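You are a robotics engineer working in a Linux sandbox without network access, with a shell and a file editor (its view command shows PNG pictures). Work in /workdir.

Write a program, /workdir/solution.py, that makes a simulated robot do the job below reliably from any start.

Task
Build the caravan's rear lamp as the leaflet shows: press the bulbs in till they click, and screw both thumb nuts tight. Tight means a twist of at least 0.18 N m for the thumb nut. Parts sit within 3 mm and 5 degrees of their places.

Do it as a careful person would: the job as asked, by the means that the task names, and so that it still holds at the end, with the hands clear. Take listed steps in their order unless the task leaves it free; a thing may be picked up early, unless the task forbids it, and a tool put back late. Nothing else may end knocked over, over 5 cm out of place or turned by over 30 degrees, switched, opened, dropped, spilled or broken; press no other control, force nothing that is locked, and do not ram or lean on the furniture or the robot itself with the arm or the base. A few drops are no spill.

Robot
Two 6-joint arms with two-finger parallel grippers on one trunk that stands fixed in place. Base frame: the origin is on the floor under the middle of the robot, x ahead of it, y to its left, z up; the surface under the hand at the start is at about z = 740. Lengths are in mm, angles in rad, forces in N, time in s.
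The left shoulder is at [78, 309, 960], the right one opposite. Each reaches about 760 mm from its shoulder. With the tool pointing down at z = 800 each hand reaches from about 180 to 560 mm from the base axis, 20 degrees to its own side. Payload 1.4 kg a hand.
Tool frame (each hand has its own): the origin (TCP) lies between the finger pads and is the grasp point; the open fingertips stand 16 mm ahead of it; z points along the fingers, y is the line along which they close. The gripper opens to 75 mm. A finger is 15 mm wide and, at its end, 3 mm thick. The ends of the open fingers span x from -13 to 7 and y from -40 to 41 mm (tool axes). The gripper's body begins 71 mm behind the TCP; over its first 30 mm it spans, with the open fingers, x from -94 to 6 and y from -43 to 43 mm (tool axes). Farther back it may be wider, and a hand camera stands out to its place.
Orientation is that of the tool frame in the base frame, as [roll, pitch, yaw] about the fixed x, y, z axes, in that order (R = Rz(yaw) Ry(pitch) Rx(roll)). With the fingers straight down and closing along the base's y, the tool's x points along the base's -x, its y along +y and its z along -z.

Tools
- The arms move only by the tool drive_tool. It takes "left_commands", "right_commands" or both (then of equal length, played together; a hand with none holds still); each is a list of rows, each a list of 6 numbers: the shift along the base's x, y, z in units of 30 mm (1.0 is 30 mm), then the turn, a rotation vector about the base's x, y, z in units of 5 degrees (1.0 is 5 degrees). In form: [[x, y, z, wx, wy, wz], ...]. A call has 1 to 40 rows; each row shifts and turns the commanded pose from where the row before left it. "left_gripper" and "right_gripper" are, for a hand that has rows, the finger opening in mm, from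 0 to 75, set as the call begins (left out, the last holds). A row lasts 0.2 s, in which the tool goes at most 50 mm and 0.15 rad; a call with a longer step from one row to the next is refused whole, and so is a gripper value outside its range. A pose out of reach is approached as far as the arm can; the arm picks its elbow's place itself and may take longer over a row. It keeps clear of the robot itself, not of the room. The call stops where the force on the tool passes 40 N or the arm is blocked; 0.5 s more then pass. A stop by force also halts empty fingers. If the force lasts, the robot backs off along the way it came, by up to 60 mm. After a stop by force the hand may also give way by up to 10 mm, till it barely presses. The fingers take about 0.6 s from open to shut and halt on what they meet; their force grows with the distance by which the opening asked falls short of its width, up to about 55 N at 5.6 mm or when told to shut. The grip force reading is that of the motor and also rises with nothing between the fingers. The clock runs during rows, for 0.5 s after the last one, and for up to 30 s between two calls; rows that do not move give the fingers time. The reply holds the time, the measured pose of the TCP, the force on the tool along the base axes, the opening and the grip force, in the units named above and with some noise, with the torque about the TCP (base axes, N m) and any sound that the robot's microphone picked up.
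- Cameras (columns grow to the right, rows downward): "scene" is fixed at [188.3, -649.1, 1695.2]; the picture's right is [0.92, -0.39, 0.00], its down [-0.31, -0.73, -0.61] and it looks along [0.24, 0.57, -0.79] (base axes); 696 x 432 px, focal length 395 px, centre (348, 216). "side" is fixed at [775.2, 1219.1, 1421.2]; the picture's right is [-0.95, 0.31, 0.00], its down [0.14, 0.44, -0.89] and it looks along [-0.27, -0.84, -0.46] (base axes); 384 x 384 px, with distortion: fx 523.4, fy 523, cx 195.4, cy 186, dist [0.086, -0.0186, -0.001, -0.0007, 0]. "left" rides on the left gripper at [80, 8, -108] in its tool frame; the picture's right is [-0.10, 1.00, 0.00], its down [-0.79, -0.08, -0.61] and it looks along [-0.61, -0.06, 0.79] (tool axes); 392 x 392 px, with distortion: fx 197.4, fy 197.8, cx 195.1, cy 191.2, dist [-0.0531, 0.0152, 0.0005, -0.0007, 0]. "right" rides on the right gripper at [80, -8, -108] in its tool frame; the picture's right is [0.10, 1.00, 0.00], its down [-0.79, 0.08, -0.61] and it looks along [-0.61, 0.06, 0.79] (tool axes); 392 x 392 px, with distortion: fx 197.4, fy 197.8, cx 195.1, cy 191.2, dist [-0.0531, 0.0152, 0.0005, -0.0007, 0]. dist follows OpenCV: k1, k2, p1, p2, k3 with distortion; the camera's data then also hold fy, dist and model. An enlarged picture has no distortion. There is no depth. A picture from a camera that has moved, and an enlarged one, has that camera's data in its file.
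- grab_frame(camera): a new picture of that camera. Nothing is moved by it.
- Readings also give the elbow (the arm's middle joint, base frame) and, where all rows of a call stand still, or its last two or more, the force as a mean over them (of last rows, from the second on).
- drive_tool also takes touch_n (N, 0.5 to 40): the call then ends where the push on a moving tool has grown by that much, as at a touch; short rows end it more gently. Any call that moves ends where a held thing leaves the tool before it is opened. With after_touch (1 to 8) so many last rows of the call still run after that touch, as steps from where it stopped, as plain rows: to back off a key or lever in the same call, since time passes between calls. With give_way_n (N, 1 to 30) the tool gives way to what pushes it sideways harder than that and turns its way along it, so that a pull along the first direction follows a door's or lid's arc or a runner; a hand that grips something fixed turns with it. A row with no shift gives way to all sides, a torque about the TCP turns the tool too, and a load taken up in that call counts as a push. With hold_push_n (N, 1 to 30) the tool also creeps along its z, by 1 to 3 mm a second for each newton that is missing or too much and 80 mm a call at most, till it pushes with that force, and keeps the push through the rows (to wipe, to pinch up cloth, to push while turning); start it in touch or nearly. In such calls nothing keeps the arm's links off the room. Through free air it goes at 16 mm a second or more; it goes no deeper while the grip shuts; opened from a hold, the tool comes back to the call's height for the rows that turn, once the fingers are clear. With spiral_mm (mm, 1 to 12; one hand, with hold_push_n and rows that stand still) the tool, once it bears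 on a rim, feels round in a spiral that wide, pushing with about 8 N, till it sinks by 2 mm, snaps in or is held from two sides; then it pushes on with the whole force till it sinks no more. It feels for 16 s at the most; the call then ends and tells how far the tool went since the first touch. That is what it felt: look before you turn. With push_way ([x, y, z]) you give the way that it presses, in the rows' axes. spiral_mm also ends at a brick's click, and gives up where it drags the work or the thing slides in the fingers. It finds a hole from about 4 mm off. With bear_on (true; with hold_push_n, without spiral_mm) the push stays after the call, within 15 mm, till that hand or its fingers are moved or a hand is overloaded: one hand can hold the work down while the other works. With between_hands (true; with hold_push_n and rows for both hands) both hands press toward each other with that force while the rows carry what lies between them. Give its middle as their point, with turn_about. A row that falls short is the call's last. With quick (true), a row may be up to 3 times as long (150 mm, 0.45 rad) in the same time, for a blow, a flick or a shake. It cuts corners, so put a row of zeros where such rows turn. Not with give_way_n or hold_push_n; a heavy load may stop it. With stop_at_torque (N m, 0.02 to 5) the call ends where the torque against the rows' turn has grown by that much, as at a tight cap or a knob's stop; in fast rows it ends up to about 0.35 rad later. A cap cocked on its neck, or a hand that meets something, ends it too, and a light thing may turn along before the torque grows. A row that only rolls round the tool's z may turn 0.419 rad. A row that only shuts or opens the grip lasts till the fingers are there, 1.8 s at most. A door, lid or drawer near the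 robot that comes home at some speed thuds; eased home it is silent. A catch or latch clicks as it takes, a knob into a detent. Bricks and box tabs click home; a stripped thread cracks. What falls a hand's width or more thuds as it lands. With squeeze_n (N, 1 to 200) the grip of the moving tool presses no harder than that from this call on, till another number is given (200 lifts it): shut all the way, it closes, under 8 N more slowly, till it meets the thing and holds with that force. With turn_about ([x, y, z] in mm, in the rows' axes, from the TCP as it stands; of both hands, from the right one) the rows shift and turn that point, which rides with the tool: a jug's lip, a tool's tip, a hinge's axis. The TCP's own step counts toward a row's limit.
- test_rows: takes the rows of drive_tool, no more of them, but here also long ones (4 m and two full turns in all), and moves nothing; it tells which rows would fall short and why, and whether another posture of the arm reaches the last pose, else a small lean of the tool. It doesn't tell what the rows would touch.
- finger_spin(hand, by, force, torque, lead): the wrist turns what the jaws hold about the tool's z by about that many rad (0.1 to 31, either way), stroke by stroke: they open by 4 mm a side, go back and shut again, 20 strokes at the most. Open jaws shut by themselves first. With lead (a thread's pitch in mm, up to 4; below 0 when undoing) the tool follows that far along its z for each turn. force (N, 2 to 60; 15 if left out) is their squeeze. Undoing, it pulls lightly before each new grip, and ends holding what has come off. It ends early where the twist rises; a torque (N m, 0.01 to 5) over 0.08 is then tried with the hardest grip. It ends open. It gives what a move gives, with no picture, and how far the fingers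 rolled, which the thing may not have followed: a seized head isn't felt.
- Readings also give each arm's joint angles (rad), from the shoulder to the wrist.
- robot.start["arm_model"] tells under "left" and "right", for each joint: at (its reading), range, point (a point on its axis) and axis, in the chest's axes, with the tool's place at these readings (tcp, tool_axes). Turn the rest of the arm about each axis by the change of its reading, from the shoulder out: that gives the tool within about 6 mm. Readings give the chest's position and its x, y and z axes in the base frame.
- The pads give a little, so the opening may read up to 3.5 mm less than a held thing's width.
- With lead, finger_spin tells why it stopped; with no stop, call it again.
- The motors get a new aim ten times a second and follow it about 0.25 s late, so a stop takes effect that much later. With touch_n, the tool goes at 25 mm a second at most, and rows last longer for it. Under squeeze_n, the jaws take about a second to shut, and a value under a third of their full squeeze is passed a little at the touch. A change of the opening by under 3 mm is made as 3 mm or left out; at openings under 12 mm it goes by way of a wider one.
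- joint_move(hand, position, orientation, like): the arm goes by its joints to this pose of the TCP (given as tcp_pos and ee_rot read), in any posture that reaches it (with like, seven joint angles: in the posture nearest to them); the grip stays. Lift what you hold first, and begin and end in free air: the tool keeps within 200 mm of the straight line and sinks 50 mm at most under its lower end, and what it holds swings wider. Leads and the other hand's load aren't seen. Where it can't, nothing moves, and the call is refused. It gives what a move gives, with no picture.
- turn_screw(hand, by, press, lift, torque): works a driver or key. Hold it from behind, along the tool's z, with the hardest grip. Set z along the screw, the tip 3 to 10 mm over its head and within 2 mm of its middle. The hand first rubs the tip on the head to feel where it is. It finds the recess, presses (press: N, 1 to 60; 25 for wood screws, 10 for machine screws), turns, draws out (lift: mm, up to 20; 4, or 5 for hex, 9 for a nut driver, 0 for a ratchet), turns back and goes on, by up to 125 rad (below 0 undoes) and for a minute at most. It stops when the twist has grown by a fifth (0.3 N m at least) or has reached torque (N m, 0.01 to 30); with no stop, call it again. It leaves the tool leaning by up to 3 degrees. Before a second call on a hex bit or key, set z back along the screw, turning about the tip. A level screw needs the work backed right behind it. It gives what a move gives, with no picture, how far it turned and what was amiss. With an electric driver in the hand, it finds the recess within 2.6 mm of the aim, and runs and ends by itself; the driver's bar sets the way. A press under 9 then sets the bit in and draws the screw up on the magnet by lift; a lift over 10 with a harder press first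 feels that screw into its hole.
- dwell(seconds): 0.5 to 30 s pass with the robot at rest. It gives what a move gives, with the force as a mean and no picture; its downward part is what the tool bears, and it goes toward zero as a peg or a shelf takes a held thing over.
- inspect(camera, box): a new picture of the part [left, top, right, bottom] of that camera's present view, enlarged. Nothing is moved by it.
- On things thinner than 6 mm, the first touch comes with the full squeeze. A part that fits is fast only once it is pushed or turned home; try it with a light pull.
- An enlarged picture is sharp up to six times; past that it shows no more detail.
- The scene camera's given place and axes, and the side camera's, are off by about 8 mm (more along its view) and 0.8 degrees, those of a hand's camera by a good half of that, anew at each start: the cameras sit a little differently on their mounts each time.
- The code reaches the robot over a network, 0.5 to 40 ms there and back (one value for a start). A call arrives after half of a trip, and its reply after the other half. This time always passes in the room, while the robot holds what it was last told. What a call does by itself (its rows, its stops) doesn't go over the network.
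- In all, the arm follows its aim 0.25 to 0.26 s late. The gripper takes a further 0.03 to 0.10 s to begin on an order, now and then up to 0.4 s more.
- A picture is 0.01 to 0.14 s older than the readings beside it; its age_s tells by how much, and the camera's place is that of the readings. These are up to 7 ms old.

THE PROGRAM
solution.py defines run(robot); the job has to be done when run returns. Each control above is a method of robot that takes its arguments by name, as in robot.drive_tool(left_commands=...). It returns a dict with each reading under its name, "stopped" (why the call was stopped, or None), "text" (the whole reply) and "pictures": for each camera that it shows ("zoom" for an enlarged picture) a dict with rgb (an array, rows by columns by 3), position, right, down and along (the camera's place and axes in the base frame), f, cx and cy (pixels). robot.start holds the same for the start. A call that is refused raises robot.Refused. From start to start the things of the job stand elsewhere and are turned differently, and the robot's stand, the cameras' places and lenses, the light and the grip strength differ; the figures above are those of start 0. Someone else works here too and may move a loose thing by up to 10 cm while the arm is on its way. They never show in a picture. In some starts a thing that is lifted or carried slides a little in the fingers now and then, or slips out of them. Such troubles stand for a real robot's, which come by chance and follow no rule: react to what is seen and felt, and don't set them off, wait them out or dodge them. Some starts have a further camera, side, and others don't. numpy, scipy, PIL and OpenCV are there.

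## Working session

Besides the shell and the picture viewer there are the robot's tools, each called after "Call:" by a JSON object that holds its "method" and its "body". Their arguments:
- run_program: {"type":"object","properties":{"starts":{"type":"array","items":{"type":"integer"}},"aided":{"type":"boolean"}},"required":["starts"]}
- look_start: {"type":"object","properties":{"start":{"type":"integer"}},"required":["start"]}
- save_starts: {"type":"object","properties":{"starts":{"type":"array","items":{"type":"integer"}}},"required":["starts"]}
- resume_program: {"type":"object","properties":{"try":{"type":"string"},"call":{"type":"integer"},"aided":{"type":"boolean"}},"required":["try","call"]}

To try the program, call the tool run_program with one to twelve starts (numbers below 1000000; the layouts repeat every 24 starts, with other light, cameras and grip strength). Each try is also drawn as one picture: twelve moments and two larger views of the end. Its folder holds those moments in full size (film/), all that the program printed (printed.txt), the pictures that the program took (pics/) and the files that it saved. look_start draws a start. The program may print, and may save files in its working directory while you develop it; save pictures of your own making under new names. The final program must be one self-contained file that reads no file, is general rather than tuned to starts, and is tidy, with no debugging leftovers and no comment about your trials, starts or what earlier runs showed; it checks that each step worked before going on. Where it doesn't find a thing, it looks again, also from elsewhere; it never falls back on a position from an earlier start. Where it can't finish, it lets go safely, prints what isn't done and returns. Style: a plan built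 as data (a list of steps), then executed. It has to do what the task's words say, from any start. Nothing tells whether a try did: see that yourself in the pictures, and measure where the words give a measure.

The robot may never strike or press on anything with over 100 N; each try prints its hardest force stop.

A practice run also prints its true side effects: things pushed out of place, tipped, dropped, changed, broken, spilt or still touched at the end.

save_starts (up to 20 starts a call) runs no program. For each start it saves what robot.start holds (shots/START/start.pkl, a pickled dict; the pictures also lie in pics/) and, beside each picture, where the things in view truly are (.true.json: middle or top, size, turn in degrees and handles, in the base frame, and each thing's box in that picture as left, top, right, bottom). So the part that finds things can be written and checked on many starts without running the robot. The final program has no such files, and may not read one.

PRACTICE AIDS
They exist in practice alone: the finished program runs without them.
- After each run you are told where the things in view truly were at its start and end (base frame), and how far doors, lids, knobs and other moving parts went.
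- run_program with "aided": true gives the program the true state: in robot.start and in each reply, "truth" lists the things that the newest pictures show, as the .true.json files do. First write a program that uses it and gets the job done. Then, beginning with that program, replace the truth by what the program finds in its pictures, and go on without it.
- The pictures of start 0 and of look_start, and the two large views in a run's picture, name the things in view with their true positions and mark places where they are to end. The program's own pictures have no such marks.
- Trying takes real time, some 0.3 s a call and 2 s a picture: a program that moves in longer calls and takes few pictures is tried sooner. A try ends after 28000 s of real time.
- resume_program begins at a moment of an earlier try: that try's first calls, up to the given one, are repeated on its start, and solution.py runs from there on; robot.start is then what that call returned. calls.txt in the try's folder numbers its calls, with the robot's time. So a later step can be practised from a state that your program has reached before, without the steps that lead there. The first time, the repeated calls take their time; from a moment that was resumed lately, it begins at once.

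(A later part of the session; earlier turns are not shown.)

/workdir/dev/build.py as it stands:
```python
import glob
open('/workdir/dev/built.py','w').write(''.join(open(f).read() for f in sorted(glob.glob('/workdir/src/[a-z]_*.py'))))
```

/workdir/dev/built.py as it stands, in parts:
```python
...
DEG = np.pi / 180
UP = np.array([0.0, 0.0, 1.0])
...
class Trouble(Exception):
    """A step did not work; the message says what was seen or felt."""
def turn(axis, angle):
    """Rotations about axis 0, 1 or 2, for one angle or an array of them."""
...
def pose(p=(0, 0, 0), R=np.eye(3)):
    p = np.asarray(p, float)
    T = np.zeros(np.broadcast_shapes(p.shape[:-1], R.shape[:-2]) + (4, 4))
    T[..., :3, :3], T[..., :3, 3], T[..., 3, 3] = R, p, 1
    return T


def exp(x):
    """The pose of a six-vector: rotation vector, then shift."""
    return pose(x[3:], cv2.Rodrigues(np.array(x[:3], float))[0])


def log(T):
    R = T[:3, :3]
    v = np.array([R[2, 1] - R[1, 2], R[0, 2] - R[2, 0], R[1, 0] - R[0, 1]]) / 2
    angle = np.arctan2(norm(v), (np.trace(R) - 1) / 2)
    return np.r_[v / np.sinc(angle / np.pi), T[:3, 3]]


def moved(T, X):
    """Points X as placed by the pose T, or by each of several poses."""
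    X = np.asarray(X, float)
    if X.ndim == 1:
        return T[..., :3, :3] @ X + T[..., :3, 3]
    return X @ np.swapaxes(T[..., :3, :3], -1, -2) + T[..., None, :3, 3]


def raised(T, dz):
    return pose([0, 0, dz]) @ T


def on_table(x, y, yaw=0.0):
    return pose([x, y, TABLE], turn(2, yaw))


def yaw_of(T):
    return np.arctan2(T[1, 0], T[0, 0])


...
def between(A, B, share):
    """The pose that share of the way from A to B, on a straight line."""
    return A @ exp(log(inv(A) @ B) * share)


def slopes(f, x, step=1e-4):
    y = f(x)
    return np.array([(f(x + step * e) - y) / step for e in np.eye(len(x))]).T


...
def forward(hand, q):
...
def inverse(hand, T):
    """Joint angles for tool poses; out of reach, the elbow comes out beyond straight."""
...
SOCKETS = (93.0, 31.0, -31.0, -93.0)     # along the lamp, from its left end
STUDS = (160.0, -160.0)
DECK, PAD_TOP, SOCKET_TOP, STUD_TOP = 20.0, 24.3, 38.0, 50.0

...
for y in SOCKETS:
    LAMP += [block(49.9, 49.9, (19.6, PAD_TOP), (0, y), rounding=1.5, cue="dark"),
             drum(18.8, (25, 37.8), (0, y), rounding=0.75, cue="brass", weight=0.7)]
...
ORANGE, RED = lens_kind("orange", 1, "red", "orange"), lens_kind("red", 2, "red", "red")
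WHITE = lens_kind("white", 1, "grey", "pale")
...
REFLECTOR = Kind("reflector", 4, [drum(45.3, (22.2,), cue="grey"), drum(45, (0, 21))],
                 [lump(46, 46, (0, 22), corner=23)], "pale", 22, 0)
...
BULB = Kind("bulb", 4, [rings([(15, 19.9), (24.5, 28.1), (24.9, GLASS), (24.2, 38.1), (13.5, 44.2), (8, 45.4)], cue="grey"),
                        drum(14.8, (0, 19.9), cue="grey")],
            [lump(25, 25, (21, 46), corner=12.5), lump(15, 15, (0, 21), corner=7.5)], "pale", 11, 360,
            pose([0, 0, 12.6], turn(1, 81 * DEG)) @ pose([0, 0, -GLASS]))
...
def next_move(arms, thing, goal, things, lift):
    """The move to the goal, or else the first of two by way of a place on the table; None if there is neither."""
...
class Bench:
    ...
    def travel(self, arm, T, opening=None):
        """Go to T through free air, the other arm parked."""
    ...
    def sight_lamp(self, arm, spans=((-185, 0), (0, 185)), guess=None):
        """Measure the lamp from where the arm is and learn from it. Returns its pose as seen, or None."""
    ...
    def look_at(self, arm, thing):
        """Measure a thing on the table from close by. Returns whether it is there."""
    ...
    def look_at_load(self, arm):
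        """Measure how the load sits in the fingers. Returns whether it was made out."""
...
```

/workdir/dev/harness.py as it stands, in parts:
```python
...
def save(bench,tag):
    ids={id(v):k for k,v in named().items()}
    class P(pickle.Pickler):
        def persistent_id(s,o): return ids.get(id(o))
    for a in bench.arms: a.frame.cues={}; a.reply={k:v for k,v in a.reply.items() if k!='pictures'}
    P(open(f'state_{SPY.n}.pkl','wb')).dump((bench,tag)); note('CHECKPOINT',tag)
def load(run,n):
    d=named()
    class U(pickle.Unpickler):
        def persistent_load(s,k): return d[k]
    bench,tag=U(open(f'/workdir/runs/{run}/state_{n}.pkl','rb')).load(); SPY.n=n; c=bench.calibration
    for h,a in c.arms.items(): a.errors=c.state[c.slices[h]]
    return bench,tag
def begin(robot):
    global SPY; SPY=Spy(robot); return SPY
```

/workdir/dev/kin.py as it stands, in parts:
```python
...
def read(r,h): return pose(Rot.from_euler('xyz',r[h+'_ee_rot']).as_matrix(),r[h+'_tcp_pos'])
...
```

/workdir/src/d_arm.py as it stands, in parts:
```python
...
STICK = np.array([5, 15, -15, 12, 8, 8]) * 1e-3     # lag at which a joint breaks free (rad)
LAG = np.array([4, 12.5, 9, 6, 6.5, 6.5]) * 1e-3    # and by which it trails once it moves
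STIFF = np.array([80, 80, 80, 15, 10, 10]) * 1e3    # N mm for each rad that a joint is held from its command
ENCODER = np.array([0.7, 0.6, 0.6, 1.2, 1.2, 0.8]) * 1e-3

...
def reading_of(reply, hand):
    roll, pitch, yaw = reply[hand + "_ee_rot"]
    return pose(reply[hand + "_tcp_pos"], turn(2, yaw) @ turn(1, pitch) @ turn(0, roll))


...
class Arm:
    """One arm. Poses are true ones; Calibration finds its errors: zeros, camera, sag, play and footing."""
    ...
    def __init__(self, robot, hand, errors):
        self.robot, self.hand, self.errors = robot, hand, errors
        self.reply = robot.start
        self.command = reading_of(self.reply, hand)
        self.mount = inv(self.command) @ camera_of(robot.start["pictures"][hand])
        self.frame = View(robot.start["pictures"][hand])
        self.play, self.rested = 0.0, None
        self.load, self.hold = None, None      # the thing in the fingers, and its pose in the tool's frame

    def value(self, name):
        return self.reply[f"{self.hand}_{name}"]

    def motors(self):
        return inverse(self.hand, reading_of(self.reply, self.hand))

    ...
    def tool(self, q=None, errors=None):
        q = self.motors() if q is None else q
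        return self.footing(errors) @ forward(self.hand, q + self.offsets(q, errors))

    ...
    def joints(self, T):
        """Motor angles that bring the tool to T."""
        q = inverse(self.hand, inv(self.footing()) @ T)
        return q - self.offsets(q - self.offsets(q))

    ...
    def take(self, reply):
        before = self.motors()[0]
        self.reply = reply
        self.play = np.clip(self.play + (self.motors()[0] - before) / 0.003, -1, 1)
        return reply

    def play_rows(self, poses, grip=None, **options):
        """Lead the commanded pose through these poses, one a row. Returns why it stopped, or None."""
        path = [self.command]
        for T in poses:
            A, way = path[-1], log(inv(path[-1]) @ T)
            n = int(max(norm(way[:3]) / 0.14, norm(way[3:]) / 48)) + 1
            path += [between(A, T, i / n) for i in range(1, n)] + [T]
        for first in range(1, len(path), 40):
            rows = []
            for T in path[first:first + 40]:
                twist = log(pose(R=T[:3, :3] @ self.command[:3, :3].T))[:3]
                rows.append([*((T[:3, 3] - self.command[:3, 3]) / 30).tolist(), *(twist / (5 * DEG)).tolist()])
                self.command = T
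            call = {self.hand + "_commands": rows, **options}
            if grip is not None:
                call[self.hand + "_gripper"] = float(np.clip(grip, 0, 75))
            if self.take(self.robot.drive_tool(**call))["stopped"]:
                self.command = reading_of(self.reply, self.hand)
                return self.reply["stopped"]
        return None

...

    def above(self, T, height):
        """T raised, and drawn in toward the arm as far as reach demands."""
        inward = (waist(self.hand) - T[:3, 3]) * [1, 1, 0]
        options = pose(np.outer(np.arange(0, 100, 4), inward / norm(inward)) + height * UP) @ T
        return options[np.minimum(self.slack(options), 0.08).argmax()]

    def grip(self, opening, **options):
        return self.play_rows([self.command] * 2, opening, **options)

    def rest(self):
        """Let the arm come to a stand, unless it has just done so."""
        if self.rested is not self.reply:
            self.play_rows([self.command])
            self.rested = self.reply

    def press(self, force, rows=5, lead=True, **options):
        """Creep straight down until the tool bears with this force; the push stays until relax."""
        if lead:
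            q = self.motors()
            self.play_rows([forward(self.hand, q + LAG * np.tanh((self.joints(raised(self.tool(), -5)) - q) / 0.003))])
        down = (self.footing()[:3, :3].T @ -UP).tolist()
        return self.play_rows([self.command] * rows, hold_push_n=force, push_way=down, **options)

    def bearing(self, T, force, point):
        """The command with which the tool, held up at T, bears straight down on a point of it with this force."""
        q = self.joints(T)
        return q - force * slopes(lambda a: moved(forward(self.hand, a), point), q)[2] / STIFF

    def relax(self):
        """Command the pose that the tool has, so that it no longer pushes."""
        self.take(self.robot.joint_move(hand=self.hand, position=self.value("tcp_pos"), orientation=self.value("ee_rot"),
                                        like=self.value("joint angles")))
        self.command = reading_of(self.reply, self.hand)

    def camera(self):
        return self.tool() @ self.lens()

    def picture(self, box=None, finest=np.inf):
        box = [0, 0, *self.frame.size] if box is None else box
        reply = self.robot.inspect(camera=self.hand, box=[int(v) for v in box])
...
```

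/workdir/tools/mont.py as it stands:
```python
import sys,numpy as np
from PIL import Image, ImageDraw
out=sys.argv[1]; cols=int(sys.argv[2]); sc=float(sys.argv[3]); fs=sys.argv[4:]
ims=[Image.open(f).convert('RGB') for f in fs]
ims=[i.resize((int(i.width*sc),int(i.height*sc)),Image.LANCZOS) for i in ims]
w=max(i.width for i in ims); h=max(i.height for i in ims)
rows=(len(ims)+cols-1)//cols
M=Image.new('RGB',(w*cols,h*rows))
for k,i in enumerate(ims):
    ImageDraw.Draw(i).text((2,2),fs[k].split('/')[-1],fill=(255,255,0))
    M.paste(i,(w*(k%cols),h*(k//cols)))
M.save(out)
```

```bash
cd /workdir && python - <<'EOF'
p='src/d_arm.py'; s=open(p).read()
a=s.index('    def play_rows(self'); b=s.index('    def above(self')
s=s[:a]+'''    def drive(self, angles, grip=None, **options):
        """Lead the command through these motor angles, one set a row. Returns why it stopped, or None."""
        path = [self.command]
        for T in forward(self.hand, np.array(angles) + self.bias):
            A, way = path[-1], log(inv(path[-1]) @ T)
            n = int(max(norm(way[:3]) / 0.14, norm(way[3:]) / 48)) + 1
            path += [between(A, T, i / n) for i in range(1, n)] + [T]
        for first in range(1, len(path), 40):
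            rows = []
            for T in path[first:first + 40]:
                twist = log(pose(R=T[:3, :3] @ self.command[:3, :3].T))[:3]
                rows.append([*((T[:3, 3] - self.command[:3, 3]) / 30).tolist(), *(twist / (5 * DEG)).tolist()])
                self.command = T
            call = {self.hand + "_commands": rows, **options}
            if grip is not None:
                call[self.hand + "_gripper"] = float(np.clip(grip, 0, 75))
            if self.take(self.robot.drive_tool(**call))["stopped"]:
                self.command = reading_of(self.reply, self.hand)
                return self.reply["stopped"]
        return None

    def commanded(self):
        return inverse(self.hand, self.command) - self.bias

    def sweep(self, waypoints, step=40.0, **options):
        """Go through these motor angles, evenly in the joints."""
        path, a = [], self.commanded()
        for b in waypoints:
            fine = forward(self.hand, np.linspace(a, b, 21))
            pace = max(np.max(abs(log(inv(A) @ B)) / ([0.085] * 3 + [step * 0.7] * 3)) for A, B in zip(fine, fine[1:]))
            path += list(np.linspace(a, b, int(20 * pace) + 2)[1:])
            a = b
        return self.drive(path, **options)

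    def straight(self, q, T, step):
        """Commands for a straight way from the motor angles q to T, each joint ahead by what it trails."""
        A, B = forward(self.hand, q), forward(self.hand, self.joints(T))
        way = log(inv(A) @ B)
        n = int(max(norm(way[:3]) / 0.1, norm(way[3:]) / step)) + 1
        q = inverse(self.hand, np.array([between(A, B, i / n) for i in range(n + 1)]))
        return q[1:] + LAG * np.tanh(np.diff(q, axis=0) * n / 0.005)

    def line(self, T, step=15.0, **options):
        return self.drive(self.straight(self.motors(), T, step), **options)

    def shake(self, q, which=np.ones(6), gain=0.0):
        """Swing these joints' commands about q ever less, so that they come to rest near it in spite of sticking."""
        swing = np.array([1.5 * (1 - i / 8) * (-1) ** i for i in range(9)])
        stopped = self.drive(q + swing[:, None] * STICK * which)
        self.bias = np.clip(self.bias + gain * which * (q - self.motors()), -0.03, 0.03)
        return stopped

    def settle(self, T, within=1.0, tries=4, point=(0, 0, 0)):
        """In free air, bring a point of the tool this near to where T puts it."""
        for attempt in range(tries):
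            self.shake(self.joints(T), gain=0.5)
            miss = norm((moved(self.tool(), point) - moved(T, point)) * [1, 1, 0.6])
            note("settle", attempt, (moved(self.tool(), point) - moved(T, point)))
            if miss < within:
                break

    def levers(self, q, point):
        """How a point of the tool moves with each joint."""
        return slopes(lambda a: moved(self.tool(a), point), q)

    def aim(self, target, point, within=0.45, tries=8):
        """Trim the wrist till the shoulder alone, going down, would bring a point of the tool to the target."""
        for attempt in range(tries):
            q = self.motors()
            levers = self.levers(q, point)[:, [1, 3, 4]]
            _, pitch, side = np.linalg.solve(levers, target - moved(self.tool(), point))
            change = np.array([0, 0, 0, pitch, side, 0])
            misses = abs(change) * norm(self.levers(q, point), axis=0)
            note("aim", attempt, misses[3:5])
            if norm(misses) < within:
                break
            which = misses > 0.6 * within
            self.shake(q + change * which, which, 0.3)

'''+s[b:]
s=s.replace("self.play_rows([self.command] * 2, opening, **options)","self.drive([self.commanded()] * 2, opening, **options)")
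s=s.replace("self.play_rows([self.command])","self.drive([self.commanded()])")
a=s.index('    def press(self'); b=s.index('    def relax(self)')
s=s[:a]+'''    def bearing(self, T, force, point):
        """The command with which the tool, held up at T, bears straight down on a point of it with this force."""
        q = self.joints(T)
        return q - force * self.levers(q, point)[2] / STIFF

    def lower(self, T, point, first, force):
        """Bring the tool down to T, the first millimetres by the shoulder alone, and bear on it there."""
        q = self.motors()
        shoulder = np.eye(6)[1]
        dropped = q - shoulder * first / self.levers(q, point)[2, 1]
        start = np.linspace(q, dropped, 3) + shoulder * LAG
        way = self.straight(dropped, T, 4)
        push = self.bearing(T, force, point) - self.joints(T)
        return self.drive([*start, *way, *(way[-1] + np.linspace(0.5, 1, 2)[:, None] * push)])

'''+s[b:]
s=s.replace("self.play, self.rested = 0.0, None","self.play, self.rested, self.bias = 0.0, None, np.zeros(6)")
open(p,'w').write(s)
EOF
python dev/build.py; cat > solution.py <<'EOF'
import sys,pickle; sys.path.insert(0,'/workdir/dev')
import harness as H
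from built import *
def run(robot):
    note=H.note; spy=H.begin(robot); bench,_=H.load('009_start0',167); spy.n=189
    arm=bench.arms[1]; arm.reply=robot.start; arm.bias=np.zeros(6); arm.relax(); T=arm.tool(); foot=np.array([-2,0,20.])
    rng=np.random.default_rng(0)
    for trial in range(14):
        arm.line(pose(np.r_[rng.uniform(-4,4,2),6])@T); t=spy.t
        arm.settle(raised(T,1),2.5,2,foot)
        arm.aim(moved(T,foot)-[0,0,4.3],foot); h=(arm.tool()-T)[2,3]+4.3
        arm.lower(raised(T,-17.7),foot,h+2,3)
        note('RESULT',(arm.tool()-T)[:3,3],spy.t-t,arm.value('force'),arm.bias*1e3)
        arm.relax(); A=arm.tool(); arm.line(raised(A,T[2,3]-A[2,3]+4),step=5)
EOF
```

```text
(no output)
```

Call:
{"method": "resume_program", "body": {"try": "009_start0", "call": 189}}

```text
start 0: the program ran to its end; ended at 459 s after 107 calls; force stops 0; side effects: lmp reflector2 is still touched; picture: runs/016_start0/film.png
truly, at the start (base frame, mm): lamp reflector middle [647.0, 442.0, 751.0], turned -9.0 degrees; orange lens middle [373.0, -143.0, 769.0], turned -35.0 degrees; lamp reflector middle [538.0, 494.0, 751.0], turned -49.0 degrees; red lens middle [347.0, 253.0, 769.0], turned 174.0 degrees; lamp reflector middle [433.0, -240.0, 751.0], turned 173.0 degrees; white lens middle [459.0, 268.0, 769.0], turned 157.0 degrees; lamp reflector middle [569.0, -275.0, 751.0], turned -87.0 degrees; red lens middle [660.0, -311.0, 769.0], turned -58.0 degrees; lens frame middle [669.0, -37.0, 746.0], turned -94.0 degrees; light bulb middle [655.0, -399.0, 751.0], turned -30.0 degrees; light bulb middle [547.0, -526.0, 751.0], turned -63.0 degrees; light bulb middle [492.0, -278.0, 751.0], turned -134.0 degrees; light bulb middle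 [379.0, -306.0, 751.0], turned -179.0 degrees; thumb nut middle [581.0, 305.0, 748.0], turned -55.0 degrees; thumb nut middle [687.0, 302.0, 748.0], turned 67.0 degrees; bulb holder middle [540.0, -405.0, 748.0], turned -90.0 degrees
truly, at the end (base frame, mm): lamp reflector middle [647.0, 442.0, 751.0], turned -9.0 degrees; orange lens middle [373.0, -143.0, 769.0], turned -35.0 degrees; lamp reflector middle [495.0, 93.0, 796.0], turned -58.0 degrees; red lens middle [347.0, 253.0, 769.0], turned 174.0 degrees; lamp reflector middle [433.0, -240.0, 751.0], turned 173.0 degrees; white lens middle [459.0, 268.0, 769.0], turned 157.0 degrees; lamp reflector middle [569.0, -275.0, 751.0], turned -87.0 degrees; red lens middle [660.0, -311.0, 769.0], turned -58.0 degrees; lens frame middle [669.0, -37.0, 746.0], turned -94.0 degrees; light bulb middle [655.0, -399.0, 751.0], turned -30.0 degrees; light bulb middle [547.0, -526.0, 751.0], turned -63.0 degrees; light bulb middle [492.0, -278.0, 751.0], turned -134.0 degrees; light bulb middle [379.0, -306.0, 751.0], turned -179.0 degrees; thumb nut middle [581.0, 305.0, 748.0], turned -55.0 degrees; thumb nut middle [687.0, 302.0, 748.0], turned 67.0 degrees; bulb holder middle [540.0, -405.0, 748.0], turned -90.0 degrees
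```

```bash
cd /workdir && cut -d' ' -f3- runs/016_start0/log.txt | sed 's/settle [0-9]/s/; s/aim [0-9]//' | tr -s ' ' | tr '\n' ' ' | sed 's/RESULT\([^s]*\)/\n  RESULT\1\n/g'
```

```text
s [-2.2 0.8 -3.8] s [-0.1 -0. -1.6]  [1.4 0. ]  [0.5 0.3]  [0.5 0.2]  [1.2 0. ]  [1. 0.2]  [0.4 0.1] 
  RESULT [ -0.8 0. -18.5] 18.60 [3.4, -2.2, 4.5] [-0. -5.6 -0.6 0.3 -0.6 0. ] 
s [ 0.1 -2.5 4.2] s [ 0.3 0.4 -2.4]  [1. 0.5]  [0.6 0.1]  [0.3 0.2] 
  RESULT [ -0.3 -0.5 -18.6] 11.50 [2.5, -0.8, 4.4] [-0.9 -0.1 -6.6 5.7 -3.6 -0.9] 
s [0.1 1.2 0.1]  [2.4 1.2]  [0.1 0.3] 
  RESULT [ -1.2 -0.2 -18.9] 6.80 [-1.9, 0.5, 4.0] [-1.4 -0.3 -6.2 5.1 -4. -0.9] 
s [ 1.3 -0.3 3.2]  [1.8 0.4]  [0.6 0. ]  [0.3 0.3] 
  RESULT [ -0.9 -0.3 -18.7] 9.10 [-0.8, 1.1, 3.3] [-1.6 0.1 -0.3 -1. -3.3 -0.4] 
s [ 0.4 -0.4 2. ]  [2.2 0.1]  [0.1 0.4] 
  RESULT [ -1.1 0. -19.2] 6.80 [0.6, 1.0, 5.3] [-0.7 2.4 -0.5 -0.8 -3.3 -0.4] 
s [-1.3 -0.5 -5.6] s [-2.2 0.2 -4.1]  [2.5 0.9]  [0.1 0.3] 
  RESULT [ -0.6 -0.3 -18.8] 9.10 [1.9, 0.0, 4.8] [-0. -6.6 -3.3 2.4 -5.1 -0.7] 
s [-0.7 0. -2.7]  [1.6 0.3]  [0.5 0.1]  [0.5 0.2]  [0.2 0.1] 
  RESULT [ 2.4 -1.5 -4.7] 11.50 [4.5, -2.4, 7.6] [-0.6 -9.6 -3.1 -0.5 -4.5 -1. ] 
s [ 1.8 -1.3 1.3]  [0.3 0.2] 
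  RESULT [ -1. 0.1 -18.8] 4.50 [-1.4, 1.0, 4.3] [-0.8 -7.8 -3.5 2.9 -4.3 -1.4] 
s [ 0.5 -0.3 2.7]  [2.3 0.1]  [0.6 0.1]  [0.4 0.3]  [1.5 0. ]  [0.3 0.1] 
  RESULT [ -1. 0.4 -18.9] 13.90 [-1.4, 1.5, 3.2] [-0.8 -7. 0.6 -0.1 -4.7 0.1] 
s [ 0.9 -0.6 5.9] s [ 0.7 -0.3 1.6]  [1.8 0.1]  [0. 0.1] 
  RESULT [ -0.8 0.1 -19.3] 9.10 [-2.2, 1.9, 5.3] [-0.2 1.5 -0.5 -1. -3.1 1.7] 
s [-0.2 -2.2 1.2]  [1.7 2. ]  [0.4 0.4]  [1.3 0.1]  [0.2 0.3] 
  RESULT [ -0.5 0.9 -19.2] 11.50 [2.1, -2.5, 6.7] [ 0.9 -0.2 5. -2.9 -2.1 1.3] 
s [-1.5 1.7 -5.7] s [-0.2 1.4 -1.6]  [2.1 1.2]  [0.6 0.1]  [0. 0.6]  [0.7 0.2]  [0.1 0.2] 
  RESULT [ -0.8 -0. -18.6] 16.20 [1.6, -0.3, 2.8] [-0.9 -3.6 -3.4 7.6 -4.6 0.6] 
s [-0.7 1.4 -0.6]  [3. 0.9]  [0.4 0. ] 
  RESULT [ -0.8 -0.3 -18.9] 6.80 [3.9, -1.8, 5.0] [-1.4 -3.1 -5.8 7.8 -3.1 0.2] 
s [1.2 0.4 1.5]  [1.6 1. ]  [1.8 0.2]  [1.1 0.1]  [0.1 0.1] 
  RESULT [ -0.8 -0.3 -18.6] 11.50 [2.0, -1.5, 3.2] [-0.9 -4.9 0.6 -0.5 -2.5 -0.4] 
```

```bash
cd /workdir
python - <<'EOF'
p='src/d_arm.py'; s=open(p).read()
a=s.index('    def aim(self'); b=s.index('    def above(self')
s=s[:a]+'''    def poise(self, T, point, height):
        """Come to rest this high over T, on the arc along which the shoulder alone would take the tool there."""
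        q = self.joints(T)
        q += SHOULDER * height / self.levers(q, point)[2, 1]
        self.line(raised(self.tool(q), 2))
        self.shake(q, gain=0.25)

    def aim(self, target, point, within=0.45, tries=8):
        """Trim the wrist till the shoulder alone, going down, would bring a point of the tool to the target."""
        for attempt in range(tries):
            q, way = self.motors(), target - moved(self.tool(), point)
            levers = self.levers(q, point)
            change = np.r_[0, 0, 0, np.linalg.solve(levers[:, [1, 3, 4]], way)[1:], 0]
            misses = abs(change) * norm(levers - np.outer(levers[:, 1], levers[2] / levers[2, 1]), axis=0)
            which = misses > 0.6 * within
            height = -way[2] + levers[2] @ change
            note("aim", attempt, misses[3:5], -way[2])
            if height < 2.5:
                self.drive([q + SHOULDER * ((5 - height) / levers[2, 1] - LAG)] * 2)
            elif norm(misses) < within:
                break
            else:
                self.shake(q + change * which, which, 0.25)

'''+s[b:]
s=s.replace("self.shake(self.joints(T), gain=0.5)","self.shake(self.joints(T), gain=0.25)")
s=s.replace("        shoulder = np.eye(6)[1]\n","").replace("q - shoulder * first","q - SHOULDER * first").replace("+ shoulder * LAG","+ SHOULDER * LAG")
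s=s.replace('''ENCODER =''','''SHOULDER = np.eye(6)[1]
ENCODER =''',1)
open(p,'w').write(s)
EOF
cat > src/j_hands.py <<'EOF'
# ---------------------------------------------------------------- taking and setting down


def pick(bench, thing, move):
    """Take the thing. Returns False, with the thing's place corrected, if it lies too far from where it was thought."""
    arm, grip, thought = move.arm, move.grip, thing.T
    hover = arm.above(thought @ move.take, 60)
    bench.travel(arm, hover, grip.opening)
    if not bench.look_at(arm, thing):
        raise Trouble(f"the {thing.kind.name} is not where it was")
    if thing.kind.period == 0:
        thing.T = pose(thing.T[:3, 3], thought[:3, :3])
    change = log(inv(thought) @ thing.T)
    if norm(change[3:]) > 7 or norm(change[:3]) > 7 * DEG:
        return False
    T = thing.T @ move.take
    arm.line(arm.above(T, 30))
    arm.line(raised(T, 2), step=8)
    arm.settle(T, 1.3, 4)
    before = arm.tool()
    arm.grip(0, squeeze_n=grip.squeeze)
    note("gripped", arm.value("opening"), arm.value("grip_force"), log(inv(before) @ arm.tool())[3:])
    if not grip.width - 4.5 < arm.value("opening") < grip.width + 3:
        raise Trouble(f"the fingers closed to {arm.value('opening')} mm on the {thing.kind.name}")
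    error = log(inv(T) @ arm.tool())
    arm.load, arm.hold = thing, inv(move.take @ exp(error * [0, 1, 0, 1, 0, 1]))
    arm.line(raised(T, 20), step=8)
    arm.line(arm.above(T, 60))
    bench.look_at_load(arm)
    return True


def let_go(arm, opening, height=65):
    arm.relax()
    thing, T = arm.load, arm.tool()
    thing.T, arm.load = T @ arm.hold, None
    arm.grip(opening)
    arm.line(raised(T, 22), step=6)
    arm.line(arm.above(T, height))


def tool_for(arm, place, put):
    """The tool pose that brings the load, as it really sits, to the place; spun like the planned pose put."""
    spin = yaw_of(put @ arm.hold)
    if arm.load.kind.period not in (0, 360):
        spin = np.round(spin / np.pi) * np.pi
    return place @ pose(R=turn(2, spin)) @ inv(arm.hold)


def set_down(bench, move):
    arm, thing = move.arm, move.arm.load
    bench.travel(arm, arm.above(tool_for(arm, move.place, move.put), 40))
    bench.look_at_load(arm)
    T = tool_for(arm, move.place, move.put)
    arm.line(raised(T, 8), step=8)
    arm.lower(T, (0, 0, 0), 0, 1.5)
    note("set down", (arm.tool() - T)[:3, 3])
    let_go(arm, move.grip.opening)
    flat = thing.T @ inv(thing.kind.rest)
    thing.T = on_table(*flat[:2, 3], yaw_of(flat)) @ thing.kind.rest


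def fetch(bench, thing, goal, lift):
    """Get the thing into a grip that can fit it at the goal, by way of other places on the table if need be."""
    for _ in range(6):
        move = next_move(bench.arms, thing, goal, bench.things, lift)
        if move is None:
            break
        note("move", thing.kind.name, thing.T[:3, 3], move.merit, move.arm.hand, move.place is goal, move.place[:3, 3],
             np.degrees(np.arccos(-(thing.T @ move.take)[2, 2])), np.degrees(np.arccos(-(move.place @ move.put)[2, 2])))
        if pick(bench, thing, move):
            if move.place is goal:
                return move
            set_down(bench, move)
    raise Trouble(f"no way is found to take the {thing.kind.name} to its place")


def insert(bench, move, seat, rim, depth=0.0, force=3.0):
    """Put the load into its seat on the lamp, or depth short of it; it may catch on an edge rim higher up.

    Returns the tool's pose for the load at its seat."""
    arm, y = move.arm, seat[1, 3]
    bench.travel(arm, arm.above(tool_for(arm, bench.lamp.T @ seat, move.put), rim + 30))
    lamp = bench.lamp.T
    for attempt in range(10):
        bench.look_at_load(arm)
        foot = arm.hold[:3, 3]
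        arm.poise(raised(tool_for(arm, lamp @ seat, move.put), rim), foot, 7)
        seen = bench.sight_lamp(arm, ((y - 70, y + 70), (-185, 185)))
        lamp = bench.lamp.T if seen is None else seen
        T = tool_for(arm, lamp @ seat, move.put)
        nudge = 0.5 * np.sqrt(attempt) * np.array([np.cos(2.4 * attempt), np.sin(2.4 * attempt), 0])
        target = moved(T, foot) + rim * UP + nudge
        arm.aim(target, foot)
        arm.lower(raised(T, depth), foot, (moved(arm.tool(), foot) - target)[2] + 2, force)
        miss = moved(arm.tool(), foot) - moved(T, foot)
        note("INSERT", attempt, miss, arm.value("force"), (arm.commanded() - arm.motors()) * 1e3)
        if miss[2] < depth + 2.5:
            return T
        arm.relax()
        arm.line(raised(T, rim + 12), step=6)
    raise Trouble(f"the {arm.load.kind.name} does not go into its seat")


EOF
python dev/build.py; cat > solution.py <<'EOF'
import sys,pickle; sys.path.insert(0,'/workdir/dev')
import harness as H
from built import *
def run(robot):
    note=H.note; spy=H.begin(robot); bench,_=H.load('009_start0',167)
    for a in bench.arms: a.bias=np.zeros(6); a.reply=robot.start; a.relax()
    for y in SOCKETS:
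        seat=pose([0,y,25]); thing=max([t for t in bench.things if t.kind is REFLECTOR and not t.fitted],key=lambda t:t.T[1,3])
        m=fetch(bench,thing,bench.lamp.T@seat,25); insert(bench,m,seat,13)
        let_go(m.arm,60); thing.T=bench.lamp.T@seat; thing.fitted=True; H.save(bench,y)
    seat=pose([0,-93,26]); thing=min([t for t in bench.things if t.kind is BULB and not t.fitted],key=lambda t:t.T[0,3])
    m=fetch(bench,thing,bench.lamp.T@seat,25); H.save(bench,('held',m.put,m.arm.hand)); arm=m.arm
    T=insert(bench,m,seat,12,6); H.save(bench,('in',T,m.arm.hand)); foot=arm.hold[:3,3]
    for f in (3,6,9,12,15,18,21,24,27):
        arm.drive([arm.bearing(T,f,foot)]*3)
        note('push',f,moved(arm.tool(),foot)-moved(T,foot),arm.value('force'),(arm.commanded()-arm.motors())*1e3,[l for l in arm.reply['text'].split('\n') if 'click' in l or 'sound' in l])
        if 'click' in arm.reply['text']: note([k for k in arm.reply if not k.startswith(('left','right'))]); break
    arm.relax(); bench.look_at_load(arm); let_go(arm,43)
EOF
```

```text
(no output)
```

Call:
{"method": "resume_program", "body": {"try": "009_start0", "call": 167}}

```text
start 0: the program ran to its end; ended at 441 s after 140 calls; force stops 0; side effects: none; picture: runs/017_start0/film.png
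truly, at the start (base frame, mm): lamp reflector middle [647.0, 442.0, 751.0], turned -9.0 degrees; orange lens middle [373.0, -143.0, 769.0], turned -35.0 degrees; lamp reflector middle [538.0, 494.0, 751.0], turned -49.0 degrees; red lens middle [347.0, 253.0, 769.0], turned 174.0 degrees; lamp reflector middle [433.0, -240.0, 751.0], turned 173.0 degrees; white lens middle [459.0, 268.0, 769.0], turned 157.0 degrees; lamp reflector middle [569.0, -275.0, 751.0], turned -87.0 degrees; red lens middle [660.0, -311.0, 769.0], turned -58.0 degrees; lens frame middle [669.0, -37.0, 746.0], turned -94.0 degrees; light bulb middle [655.0, -399.0, 751.0], turned -30.0 degrees; light bulb middle [547.0, -526.0, 751.0], turned -63.0 degrees; light bulb middle [492.0, -278.0, 751.0], turned -134.0 degrees; light bulb middle [379.0, -306.0, 751.0], turned -179.0 degrees; thumb nut middle [581.0, 305.0, 748.0], turned -55.0 degrees; thumb nut middle [687.0, 302.0, 748.0], turned 67.0 degrees; bulb holder middle [540.0, -405.0, 748.0], turned -90.0 degrees
truly, at the end (base frame, mm): lamp reflector middle [494.0, 31.0, 776.0], turned -109.0 degrees; orange lens middle [373.0, -143.0, 769.0], turned -35.0 degrees; lamp reflector middle [494.0, 93.0, 776.0], turned -62.0 degrees; red lens middle [347.0, 253.0, 769.0], turned 174.0 degrees; lamp reflector middle [495.0, -30.0, 776.0], turned -96.0 degrees; white lens middle [459.0, 268.0, 769.0], turned 157.0 degrees; lamp reflector middle [495.0, -93.0, 776.0], turned 74.0 degrees; red lens middle [660.0, -311.0, 769.0], turned -58.0 degrees; lens frame middle [669.0, -37.0, 746.0], turned -94.0 degrees; light bulb middle [655.0, -399.0, 751.0], turned -30.0 degrees; light bulb middle [547.0, -526.0, 751.0], turned -63.0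 degrees; light bulb middle [492.0, -278.0, 751.0], turned -134.0 degrees; light bulb middle [495.0, -93.0, 788.0], turned -170.0 degrees; thumb nut middle [581.0, 305.0, 748.0], turned -55.0 degrees; thumb nut middle [687.0, 302.0, 748.0], turned 67.0 degrees; bulb holder middle [540.0, -405.0, 748.0], turned -90.0 degrees
```

```bash
cd /workdir && grep -v -E ' (aim|settle|travel) ' runs/017_start0/log.txt | cut -c1-220
```

```text
#169 222s move reflector [538.2 496.6 740. ] 2.25 left True [495.9  96.3 765. ] 0.00 0.00
#172 229s look reflector 0.86 86 [1.7 1.4 0. ]
#176 236s gripped 45.20 20.80 [ 0.  -2.3  1.8]
#179 238s load reflector 0.91 69 [-0.2 -1.4 -0. ] [ 0.3 -0.   0.2]
#181 242s load reflector 0.49 71 [-0.1  1.4 -0. ] [0.3 0.  0.1]
#186 246s lamp left 0.92 595 [ 0.1 -0.1 -0. ]
#190 256s INSERT 0 [-1.  -0.8 -0.3] [0.7, 0.4, 0.4] [ 0.6 23.8 -1.8  3.6 10.9  0. ]
#194 260s CHECKPOINT 93.00
#194 260s move reflector [646.6 445.5 740. ] 1.88 left True [495.9  34.3 765. ] 32.00 32.00
#197 266s look reflector 0.71 75 [-0.7  0.6  0. ]
#201 273s gripped 45.10 21.40 [-0.1 -0.  -0.1]
#204 275s load reflector 0.92 56 [-0.1  0.4  0. ] [-0.1  0.1 -0.2]
#206 280s load reflector 0.68 57 [ 0.1 -1.  -0. ] [-0.2 -0.  -0. ]
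#211 285s lamp left 0.98 538 [ 0.1 -0.3 -0.3]
#215 294s INSERT 0 [-1.2  0.8 -1.3] [-0.4, 1.6, 5.0] [ -0.7  29.2  17.1  -3.3 -18.6   0.2]
#219 299s CHECKPOINT 31.00
#219 299s move reflector [ 432.1 -235.6  740. ] 2.13 right True [495.8 -27.5 765. ] 12.00 12.00
#223 310s look reflector 0.88 83 [ 0.2 -1.8 -0. ]
#228 319s gripped 45.10 20.70 [-0.1  0.1 -0.1]
#231 321s load reflector 0.82 66 [ 0.5 -0.2 -0.1] [ 0.1 -0.2  0.3]
#233 326s load reflector 0.42 67 [-0.1 -1.7  0. ] [-0.5 -0.1 -0.7]
#238 330s lamp right 0.93 576 [ 0.4  0.2 -0.4]
#240 335s INSERT 0 [-0.5 -0.7  0.3] [3.7, 1.9, 4.9] [ -1.7  33.5   9.   -2.9 -12.1   2.5]
#244 340s CHECKPOINT -31.00
#244 340s move reflector [ 568.1 -274.2  740. ] 2.18 right True [495.8 -89.6 765. ] 4.00 4.00
#247 348s look reflector 0.81 85 [1.9 2.3 0. ]
#251 355s gripped 45.10 20.70 [ 0.  -0.   0.6]
#254 357s load reflector 0.94 69 [-0.1 -1.4  0. ] [ 0.1 -0.1  0.3]
#256 365s load reflector 0.55 69 [ 0.  2. -0.] [0.2 0.  0.2]
#261 369s lamp right 0.90 575 [ 0.5 -0.2 -0.3]
#265 379s INSERT 0 [-1.  -0.7 -1.8] [-2.8, -1.5, 3.5] [ -0.9  33.2   0.3   2.7 -15.1  -3.6]
#269 383s CHECKPOINT -93.00
#269 383s move bulb [ 365.2 -288.   747.4] 1.45 right True [495.8 -89.7 766. ] 30.00 51.00
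#272 392s look bulb 0.55 84 [-1.7  0.8 -0. ]
#277 401s gripped 23.60 27.20 [-0. -0. -0.]
#280 403s load bulb 0.63 69 [-0.7 -0.2  0.7] [-0.3  0.3  0.1]
#280 403s CHECKPOINT ('held', array([[-0.6,  0. ,  0.8, -9. ],
       [ 0. ,  1. ,  0. ,  0. ],
       [-0.8,  0. , -0.6, 38.2],
       [ 0. ,  0. ,  0. ,  1. ]]), 'right')
#282 408s load bulb 0.24 72 [0.1 0.5 0. ] [ 2.2 -0.3  1.4]
#287 412s lamp right 0.95 406 [ 0.2 -0.5 -0.5]
#292 424s INSERT 0 [-0.6  0.1  1.5] [0.8, -0.1, 1.9] [ -2.8  17.4  17.8  35.5 -18.5   6.6]
#292 424s CHECKPOINT ('in', array([[ -0.6,   0. ,   0.8, 487.8],
       [ -0. ,   1. ,  -0. , -90.4],
       [ -0.8,  -0. ,  -0.6, 803.2],
       [  0. ,   0. ,   0. ,   1. ]]), 'right')
#293 425s push 3 [-0.2  0.2 -0.1] [0.0, 0.1, 2.5] [  0.5  16.8  13.1  26.4 -13.3   2.9] []
#294 426s push 6 [-0.8  0.3 -1. ] [0.8, 0.6, 4.5] [  0.3  32.8  24.4  54.  -23.3   3.1] []
#295 427s push 9 [-1.2  0.6 -1.7] [0.0, -0.3, 8.3] [ -1.3  49.1  33.4  86.7 -34.6   5.3] []
#296 428s push 12 [-1.4  0.9 -2.7] [-2.5, -1.5, 12.6] [ -0.5  64.2  42.1 122.5 -45.4   8.7] []
#297 429s push 15 [-2.7  0.3 -4.9] [-1.4, -0.9, 14.6] [ -1.8  78.6  47.  159.2 -58.8   8.1] []
#298 431s push 18 [-3.3  0.5 -5.8] [-1.8, -0.4, 17.8] [ -1.9  93.9  59.6 185.4 -71.8   7.9] []
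#299 432s push 21 [-4.   0.4 -6.9] [-1.5, -1.2, 19.3] [  0.3 109.9  68.5 217.1 -81.   10.4] []
#300 433s STOPPED stopped in row 3 (right hand): the arm was blocked; the commanded pose is now the measured one
#300 433s push 24 [ 1.4  0.2 -1.9] [-1.1, -0.7, 2.4] [ 0.4 -0.1  8.5 -9.  -0.6  0.8] []
#301 436s STOPPED stopped in row 6 (right hand): the arm was blocked; the commanded pose is now the measured one
#301 436s push 27 [ 0.4  0.7 -2.3] [-1.1, -1.2, 4.5] [ 0.4 -0.1  8.5 -9.  -0.6  0.8] []
#303 436s load bulb 0.15 71 [0.  0.7 0. ] [ 1.4 -0.1  0.8]
```

```bash
cd /workdir && grep -v -E "^#|joints allow" runs/017_start0/calls.log | sort | uniq -c | cut -c1-220; grep -n -i -B2 -E "click|sound|heard" runs/017_start0/calls.log | head -20; ls runs/017_start0 runs/017_start0/film; cd runs/017_start0/o; python /workdir/tools/mont.py /tmp/a.png 4 1 0272_look.png 0280_load.png 0282_load.png 0303_load.png
```

```text
      6 
      1 heard: snap
      1 stopped in row 3 (right hand): the arm was blocked; the commanded pose is now the measured one
      1 stopped in row 6 (right hand): the arm was blocked; the commanded pose is now the measured one
      1 stops so far: 1
      6 stops so far: 2
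209-#297 drive_tool {'right_commands': 3}
210-right joints allow a turn about the tool's z of: [1.745, -2.443]
211:heard: snap
runs/017_start0:
calls.log
calls.txt
film
film.png
log.txt
o
pics
printed.txt
solution.py
state_194.pkl
state_219.pkl
state_244.pkl
state_269.pkl
state_280.pkl
state_292.pkl

runs/017_start0/film:
00_0s.png
01_23s.png
02_53s.png
03_84s.png
04_101s.png
05_140s.png
06_169s.png
07_211s.png
08_256s.png
09_305s.png
10_391s.png
11_441s.png
```

View /tmp/a.png

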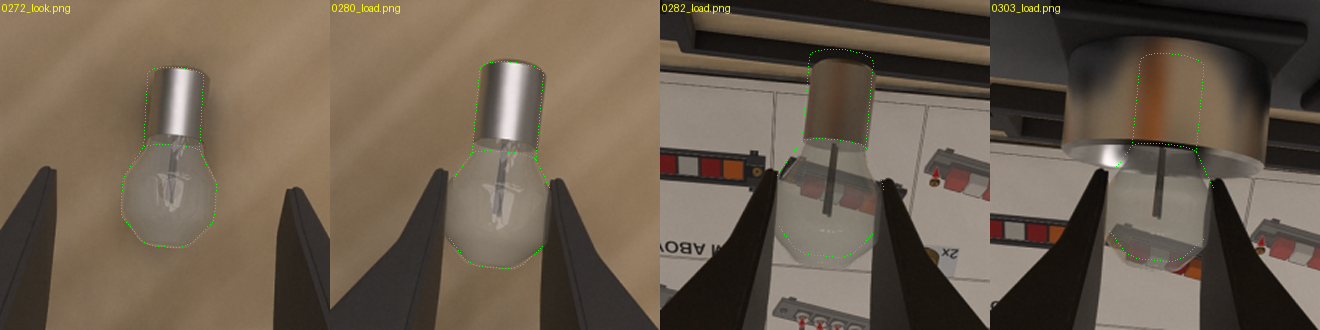

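```bash
cd /workdir
python - <<'EOF'
p='src/j_hands.py'; s=open(p).read()
s=s.replace('def insert(bench, move, seat, rim, depth=0.0, force=3.0):','def insert(bench, move, seat, lift, rim, depth=0.0, force=3.0):')
s=s.replace('''    bench.travel(arm, arm.above(tool_for(arm, bench.lamp.T @ seat, move.put), rim + 30))
    lamp = bench.lamp.T
''','''    lamp = bench.lamp.T
    T = tool_for(arm, lamp @ seat, move.put)
    bench.travel(arm, arm.above(T, lift + 18))
    arm.line(raised(T, lift), step=8)
''')
s=s.replace("arm.line(raised(T, rim + 12), step=6)","arm.line(raised(T, min(lift, rim + 12)), step=6)")
s+='''def press_home(arm, T):
    """Press harder and harder till a click is heard. Returns whether it was."""
    foot = arm.hold[:3, 3]
    for force in range(6, 40, 3):
        q = arm.bearing(T, force, foot)
        if abs(q - arm.joints(T)).max() > 0.2:
            break
        stopped = arm.drive([q] * 2)
        note("push", force, moved(arm.tool(), foot) - moved(T, foot), arm.value("force"), arm.reply.get("heard"))
        if stopped or arm.reply.get("heard"):
            break
    return bool(arm.reply.get("heard"))


'''
open(p,'w').write(s)
p='src/c_shapes.py'; s=open(p).read()
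s=s.replace("20.0, 24.3, 38.0","20.0, 25.0, 38.0").replace("(19.6, PAD_TOP)","(19.6, 24.3)"); open(p,'w').write(s)
p='dev/harness.py'; s=open(p).read()
s=s.replace("note('CHECKPOINT',tag)","note('CHECKPOINT',tag if isinstance(tag,(str,int,float)) else tag[0])")
open(p,'w').write(s)
EOF
python dev/build.py; cat > solution.py <<'EOF'
import sys,pickle; sys.path.insert(0,'/workdir/dev')
import harness as H
from built import *
def run(robot):
    note=H.note; spy=H.begin(robot); bench,_=H.load('017_start0',269)
    for y in SOCKETS:
        seat=pose([0,y,PAD_TOP]); thing=min([t for t in bench.things if t.kind is BULB and not t.fitted],key=lambda t:t.T[0,3])
        m=fetch(bench,thing,bench.lamp.T@seat,25); arm=m.arm
        T=insert(bench,m,seat,25,13,6); press_home(arm,T); note([k for k in arm.reply if not k.startswith(('left','right'))])
        let_go(arm,43); thing.T=bench.lamp.T@seat; thing.fitted=True; H.save(bench,y)
    for y,kind in zip(SOCKETS,(ORANGE,RED,WHITE,RED)):
        seat=pose([0,y,DECK],turn(2,np.pi/2)); thing=max([t for t in bench.things if t.kind is kind and not t.fitted],key=lambda t:t.T[1,3])
        m=fetch(bench,thing,bench.lamp.T@seat,66); arm=m.arm; H.save(bench,('held',m.put,m.arm.hand))
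        T=insert(bench,m,seat,66,27,0)
        let_go(arm,70); thing.T=bench.lamp.T@seat; thing.fitted=True; H.save(bench,y)
EOF
grep -n "^26[89] \|^270 " runs/017_start0/calls.txt; tail -2 runs/017_start0/calls.txt
```

```text
268:268 382.0 s drive_tool
269:269 383.4 s drive_tool
270:270 390.8 s drive_tool
306 439.7 s drive_tool
307 440.9 s drive_tool
```

Call:
{"method": "resume_program", "body": {"try": "017_start0", "call": 269}}

```text
start 0: the program ran to its end; ended at 899 s after 331 calls; force stops 0; side effects: none; picture: runs/018_start0/film.png
truly, at the start (base frame, mm): lamp reflector middle [647.0, 442.0, 751.0], turned -9.0 degrees; orange lens middle [373.0, -143.0, 769.0], turned -35.0 degrees; lamp reflector middle [538.0, 494.0, 751.0], turned -49.0 degrees; red lens middle [347.0, 253.0, 769.0], turned 174.0 degrees; lamp reflector middle [433.0, -240.0, 751.0], turned 173.0 degrees; white lens middle [459.0, 268.0, 769.0], turned 157.0 degrees; lamp reflector middle [569.0, -275.0, 751.0], turned -87.0 degrees; red lens middle [660.0, -311.0, 769.0], turned -58.0 degrees; lens frame middle [669.0, -37.0, 746.0], turned -94.0 degrees; light bulb middle [655.0, -399.0, 751.0], turned -30.0 degrees; light bulb middle [547.0, -526.0, 751.0], turned -63.0 degrees; light bulb middle [492.0, -278.0, 751.0], turned -134.0 degrees; light bulb middle [379.0, -306.0, 751.0], turned -179.0 degrees; thumb nut middle [581.0, 305.0, 748.0], turned -55.0 degrees; thumb nut middle [687.0, 302.0, 748.0], turned 67.0 degrees; bulb holder middle [540.0, -405.0, 748.0], turned -90.0 degrees
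truly, at the end (base frame, mm): lamp reflector middle [494.0, 31.0, 776.0], turned -109.0 degrees; orange lens middle [495.0, 93.0, 789.0], turned -90.0 degrees; lamp reflector middle [494.0, 93.0, 776.0], turned -62.0 degrees; red lens middle [495.0, 31.0, 789.0], turned 90.0 degrees; lamp reflector middle [495.0, -30.0, 776.0], turned -96.0 degrees; white lens middle [495.0, -31.0, 789.0], turned 90.0 degrees; lamp reflector middle [496.0, -93.0, 776.0], turned 78.0 degrees; red lens middle [495.0, -93.0, 789.0], turned 90.0 degrees; lens frame middle [669.0, -37.0, 746.0], turned -94.0 degrees; light bulb middle [495.0, -31.0, 788.0], turned -103.0 degrees; light bulb middle [495.0, 31.0, 789.0], turned -167.0 degrees; light bulb middle [495.0, 93.0, 788.0], turned -169.0 degrees; thumb nut middle [581.0, 305.0, 748.0], turned -55.0 degrees; thumb nut middle [687.0, 302.0, 748.0], turned 67.0 degrees; bulb holder middle [540.0, -405.0, 748.0], turned -90.0 degrees; rear lamp leaflet middle [852.0, -16.0, 873.0], turned -89.0 degrees
```

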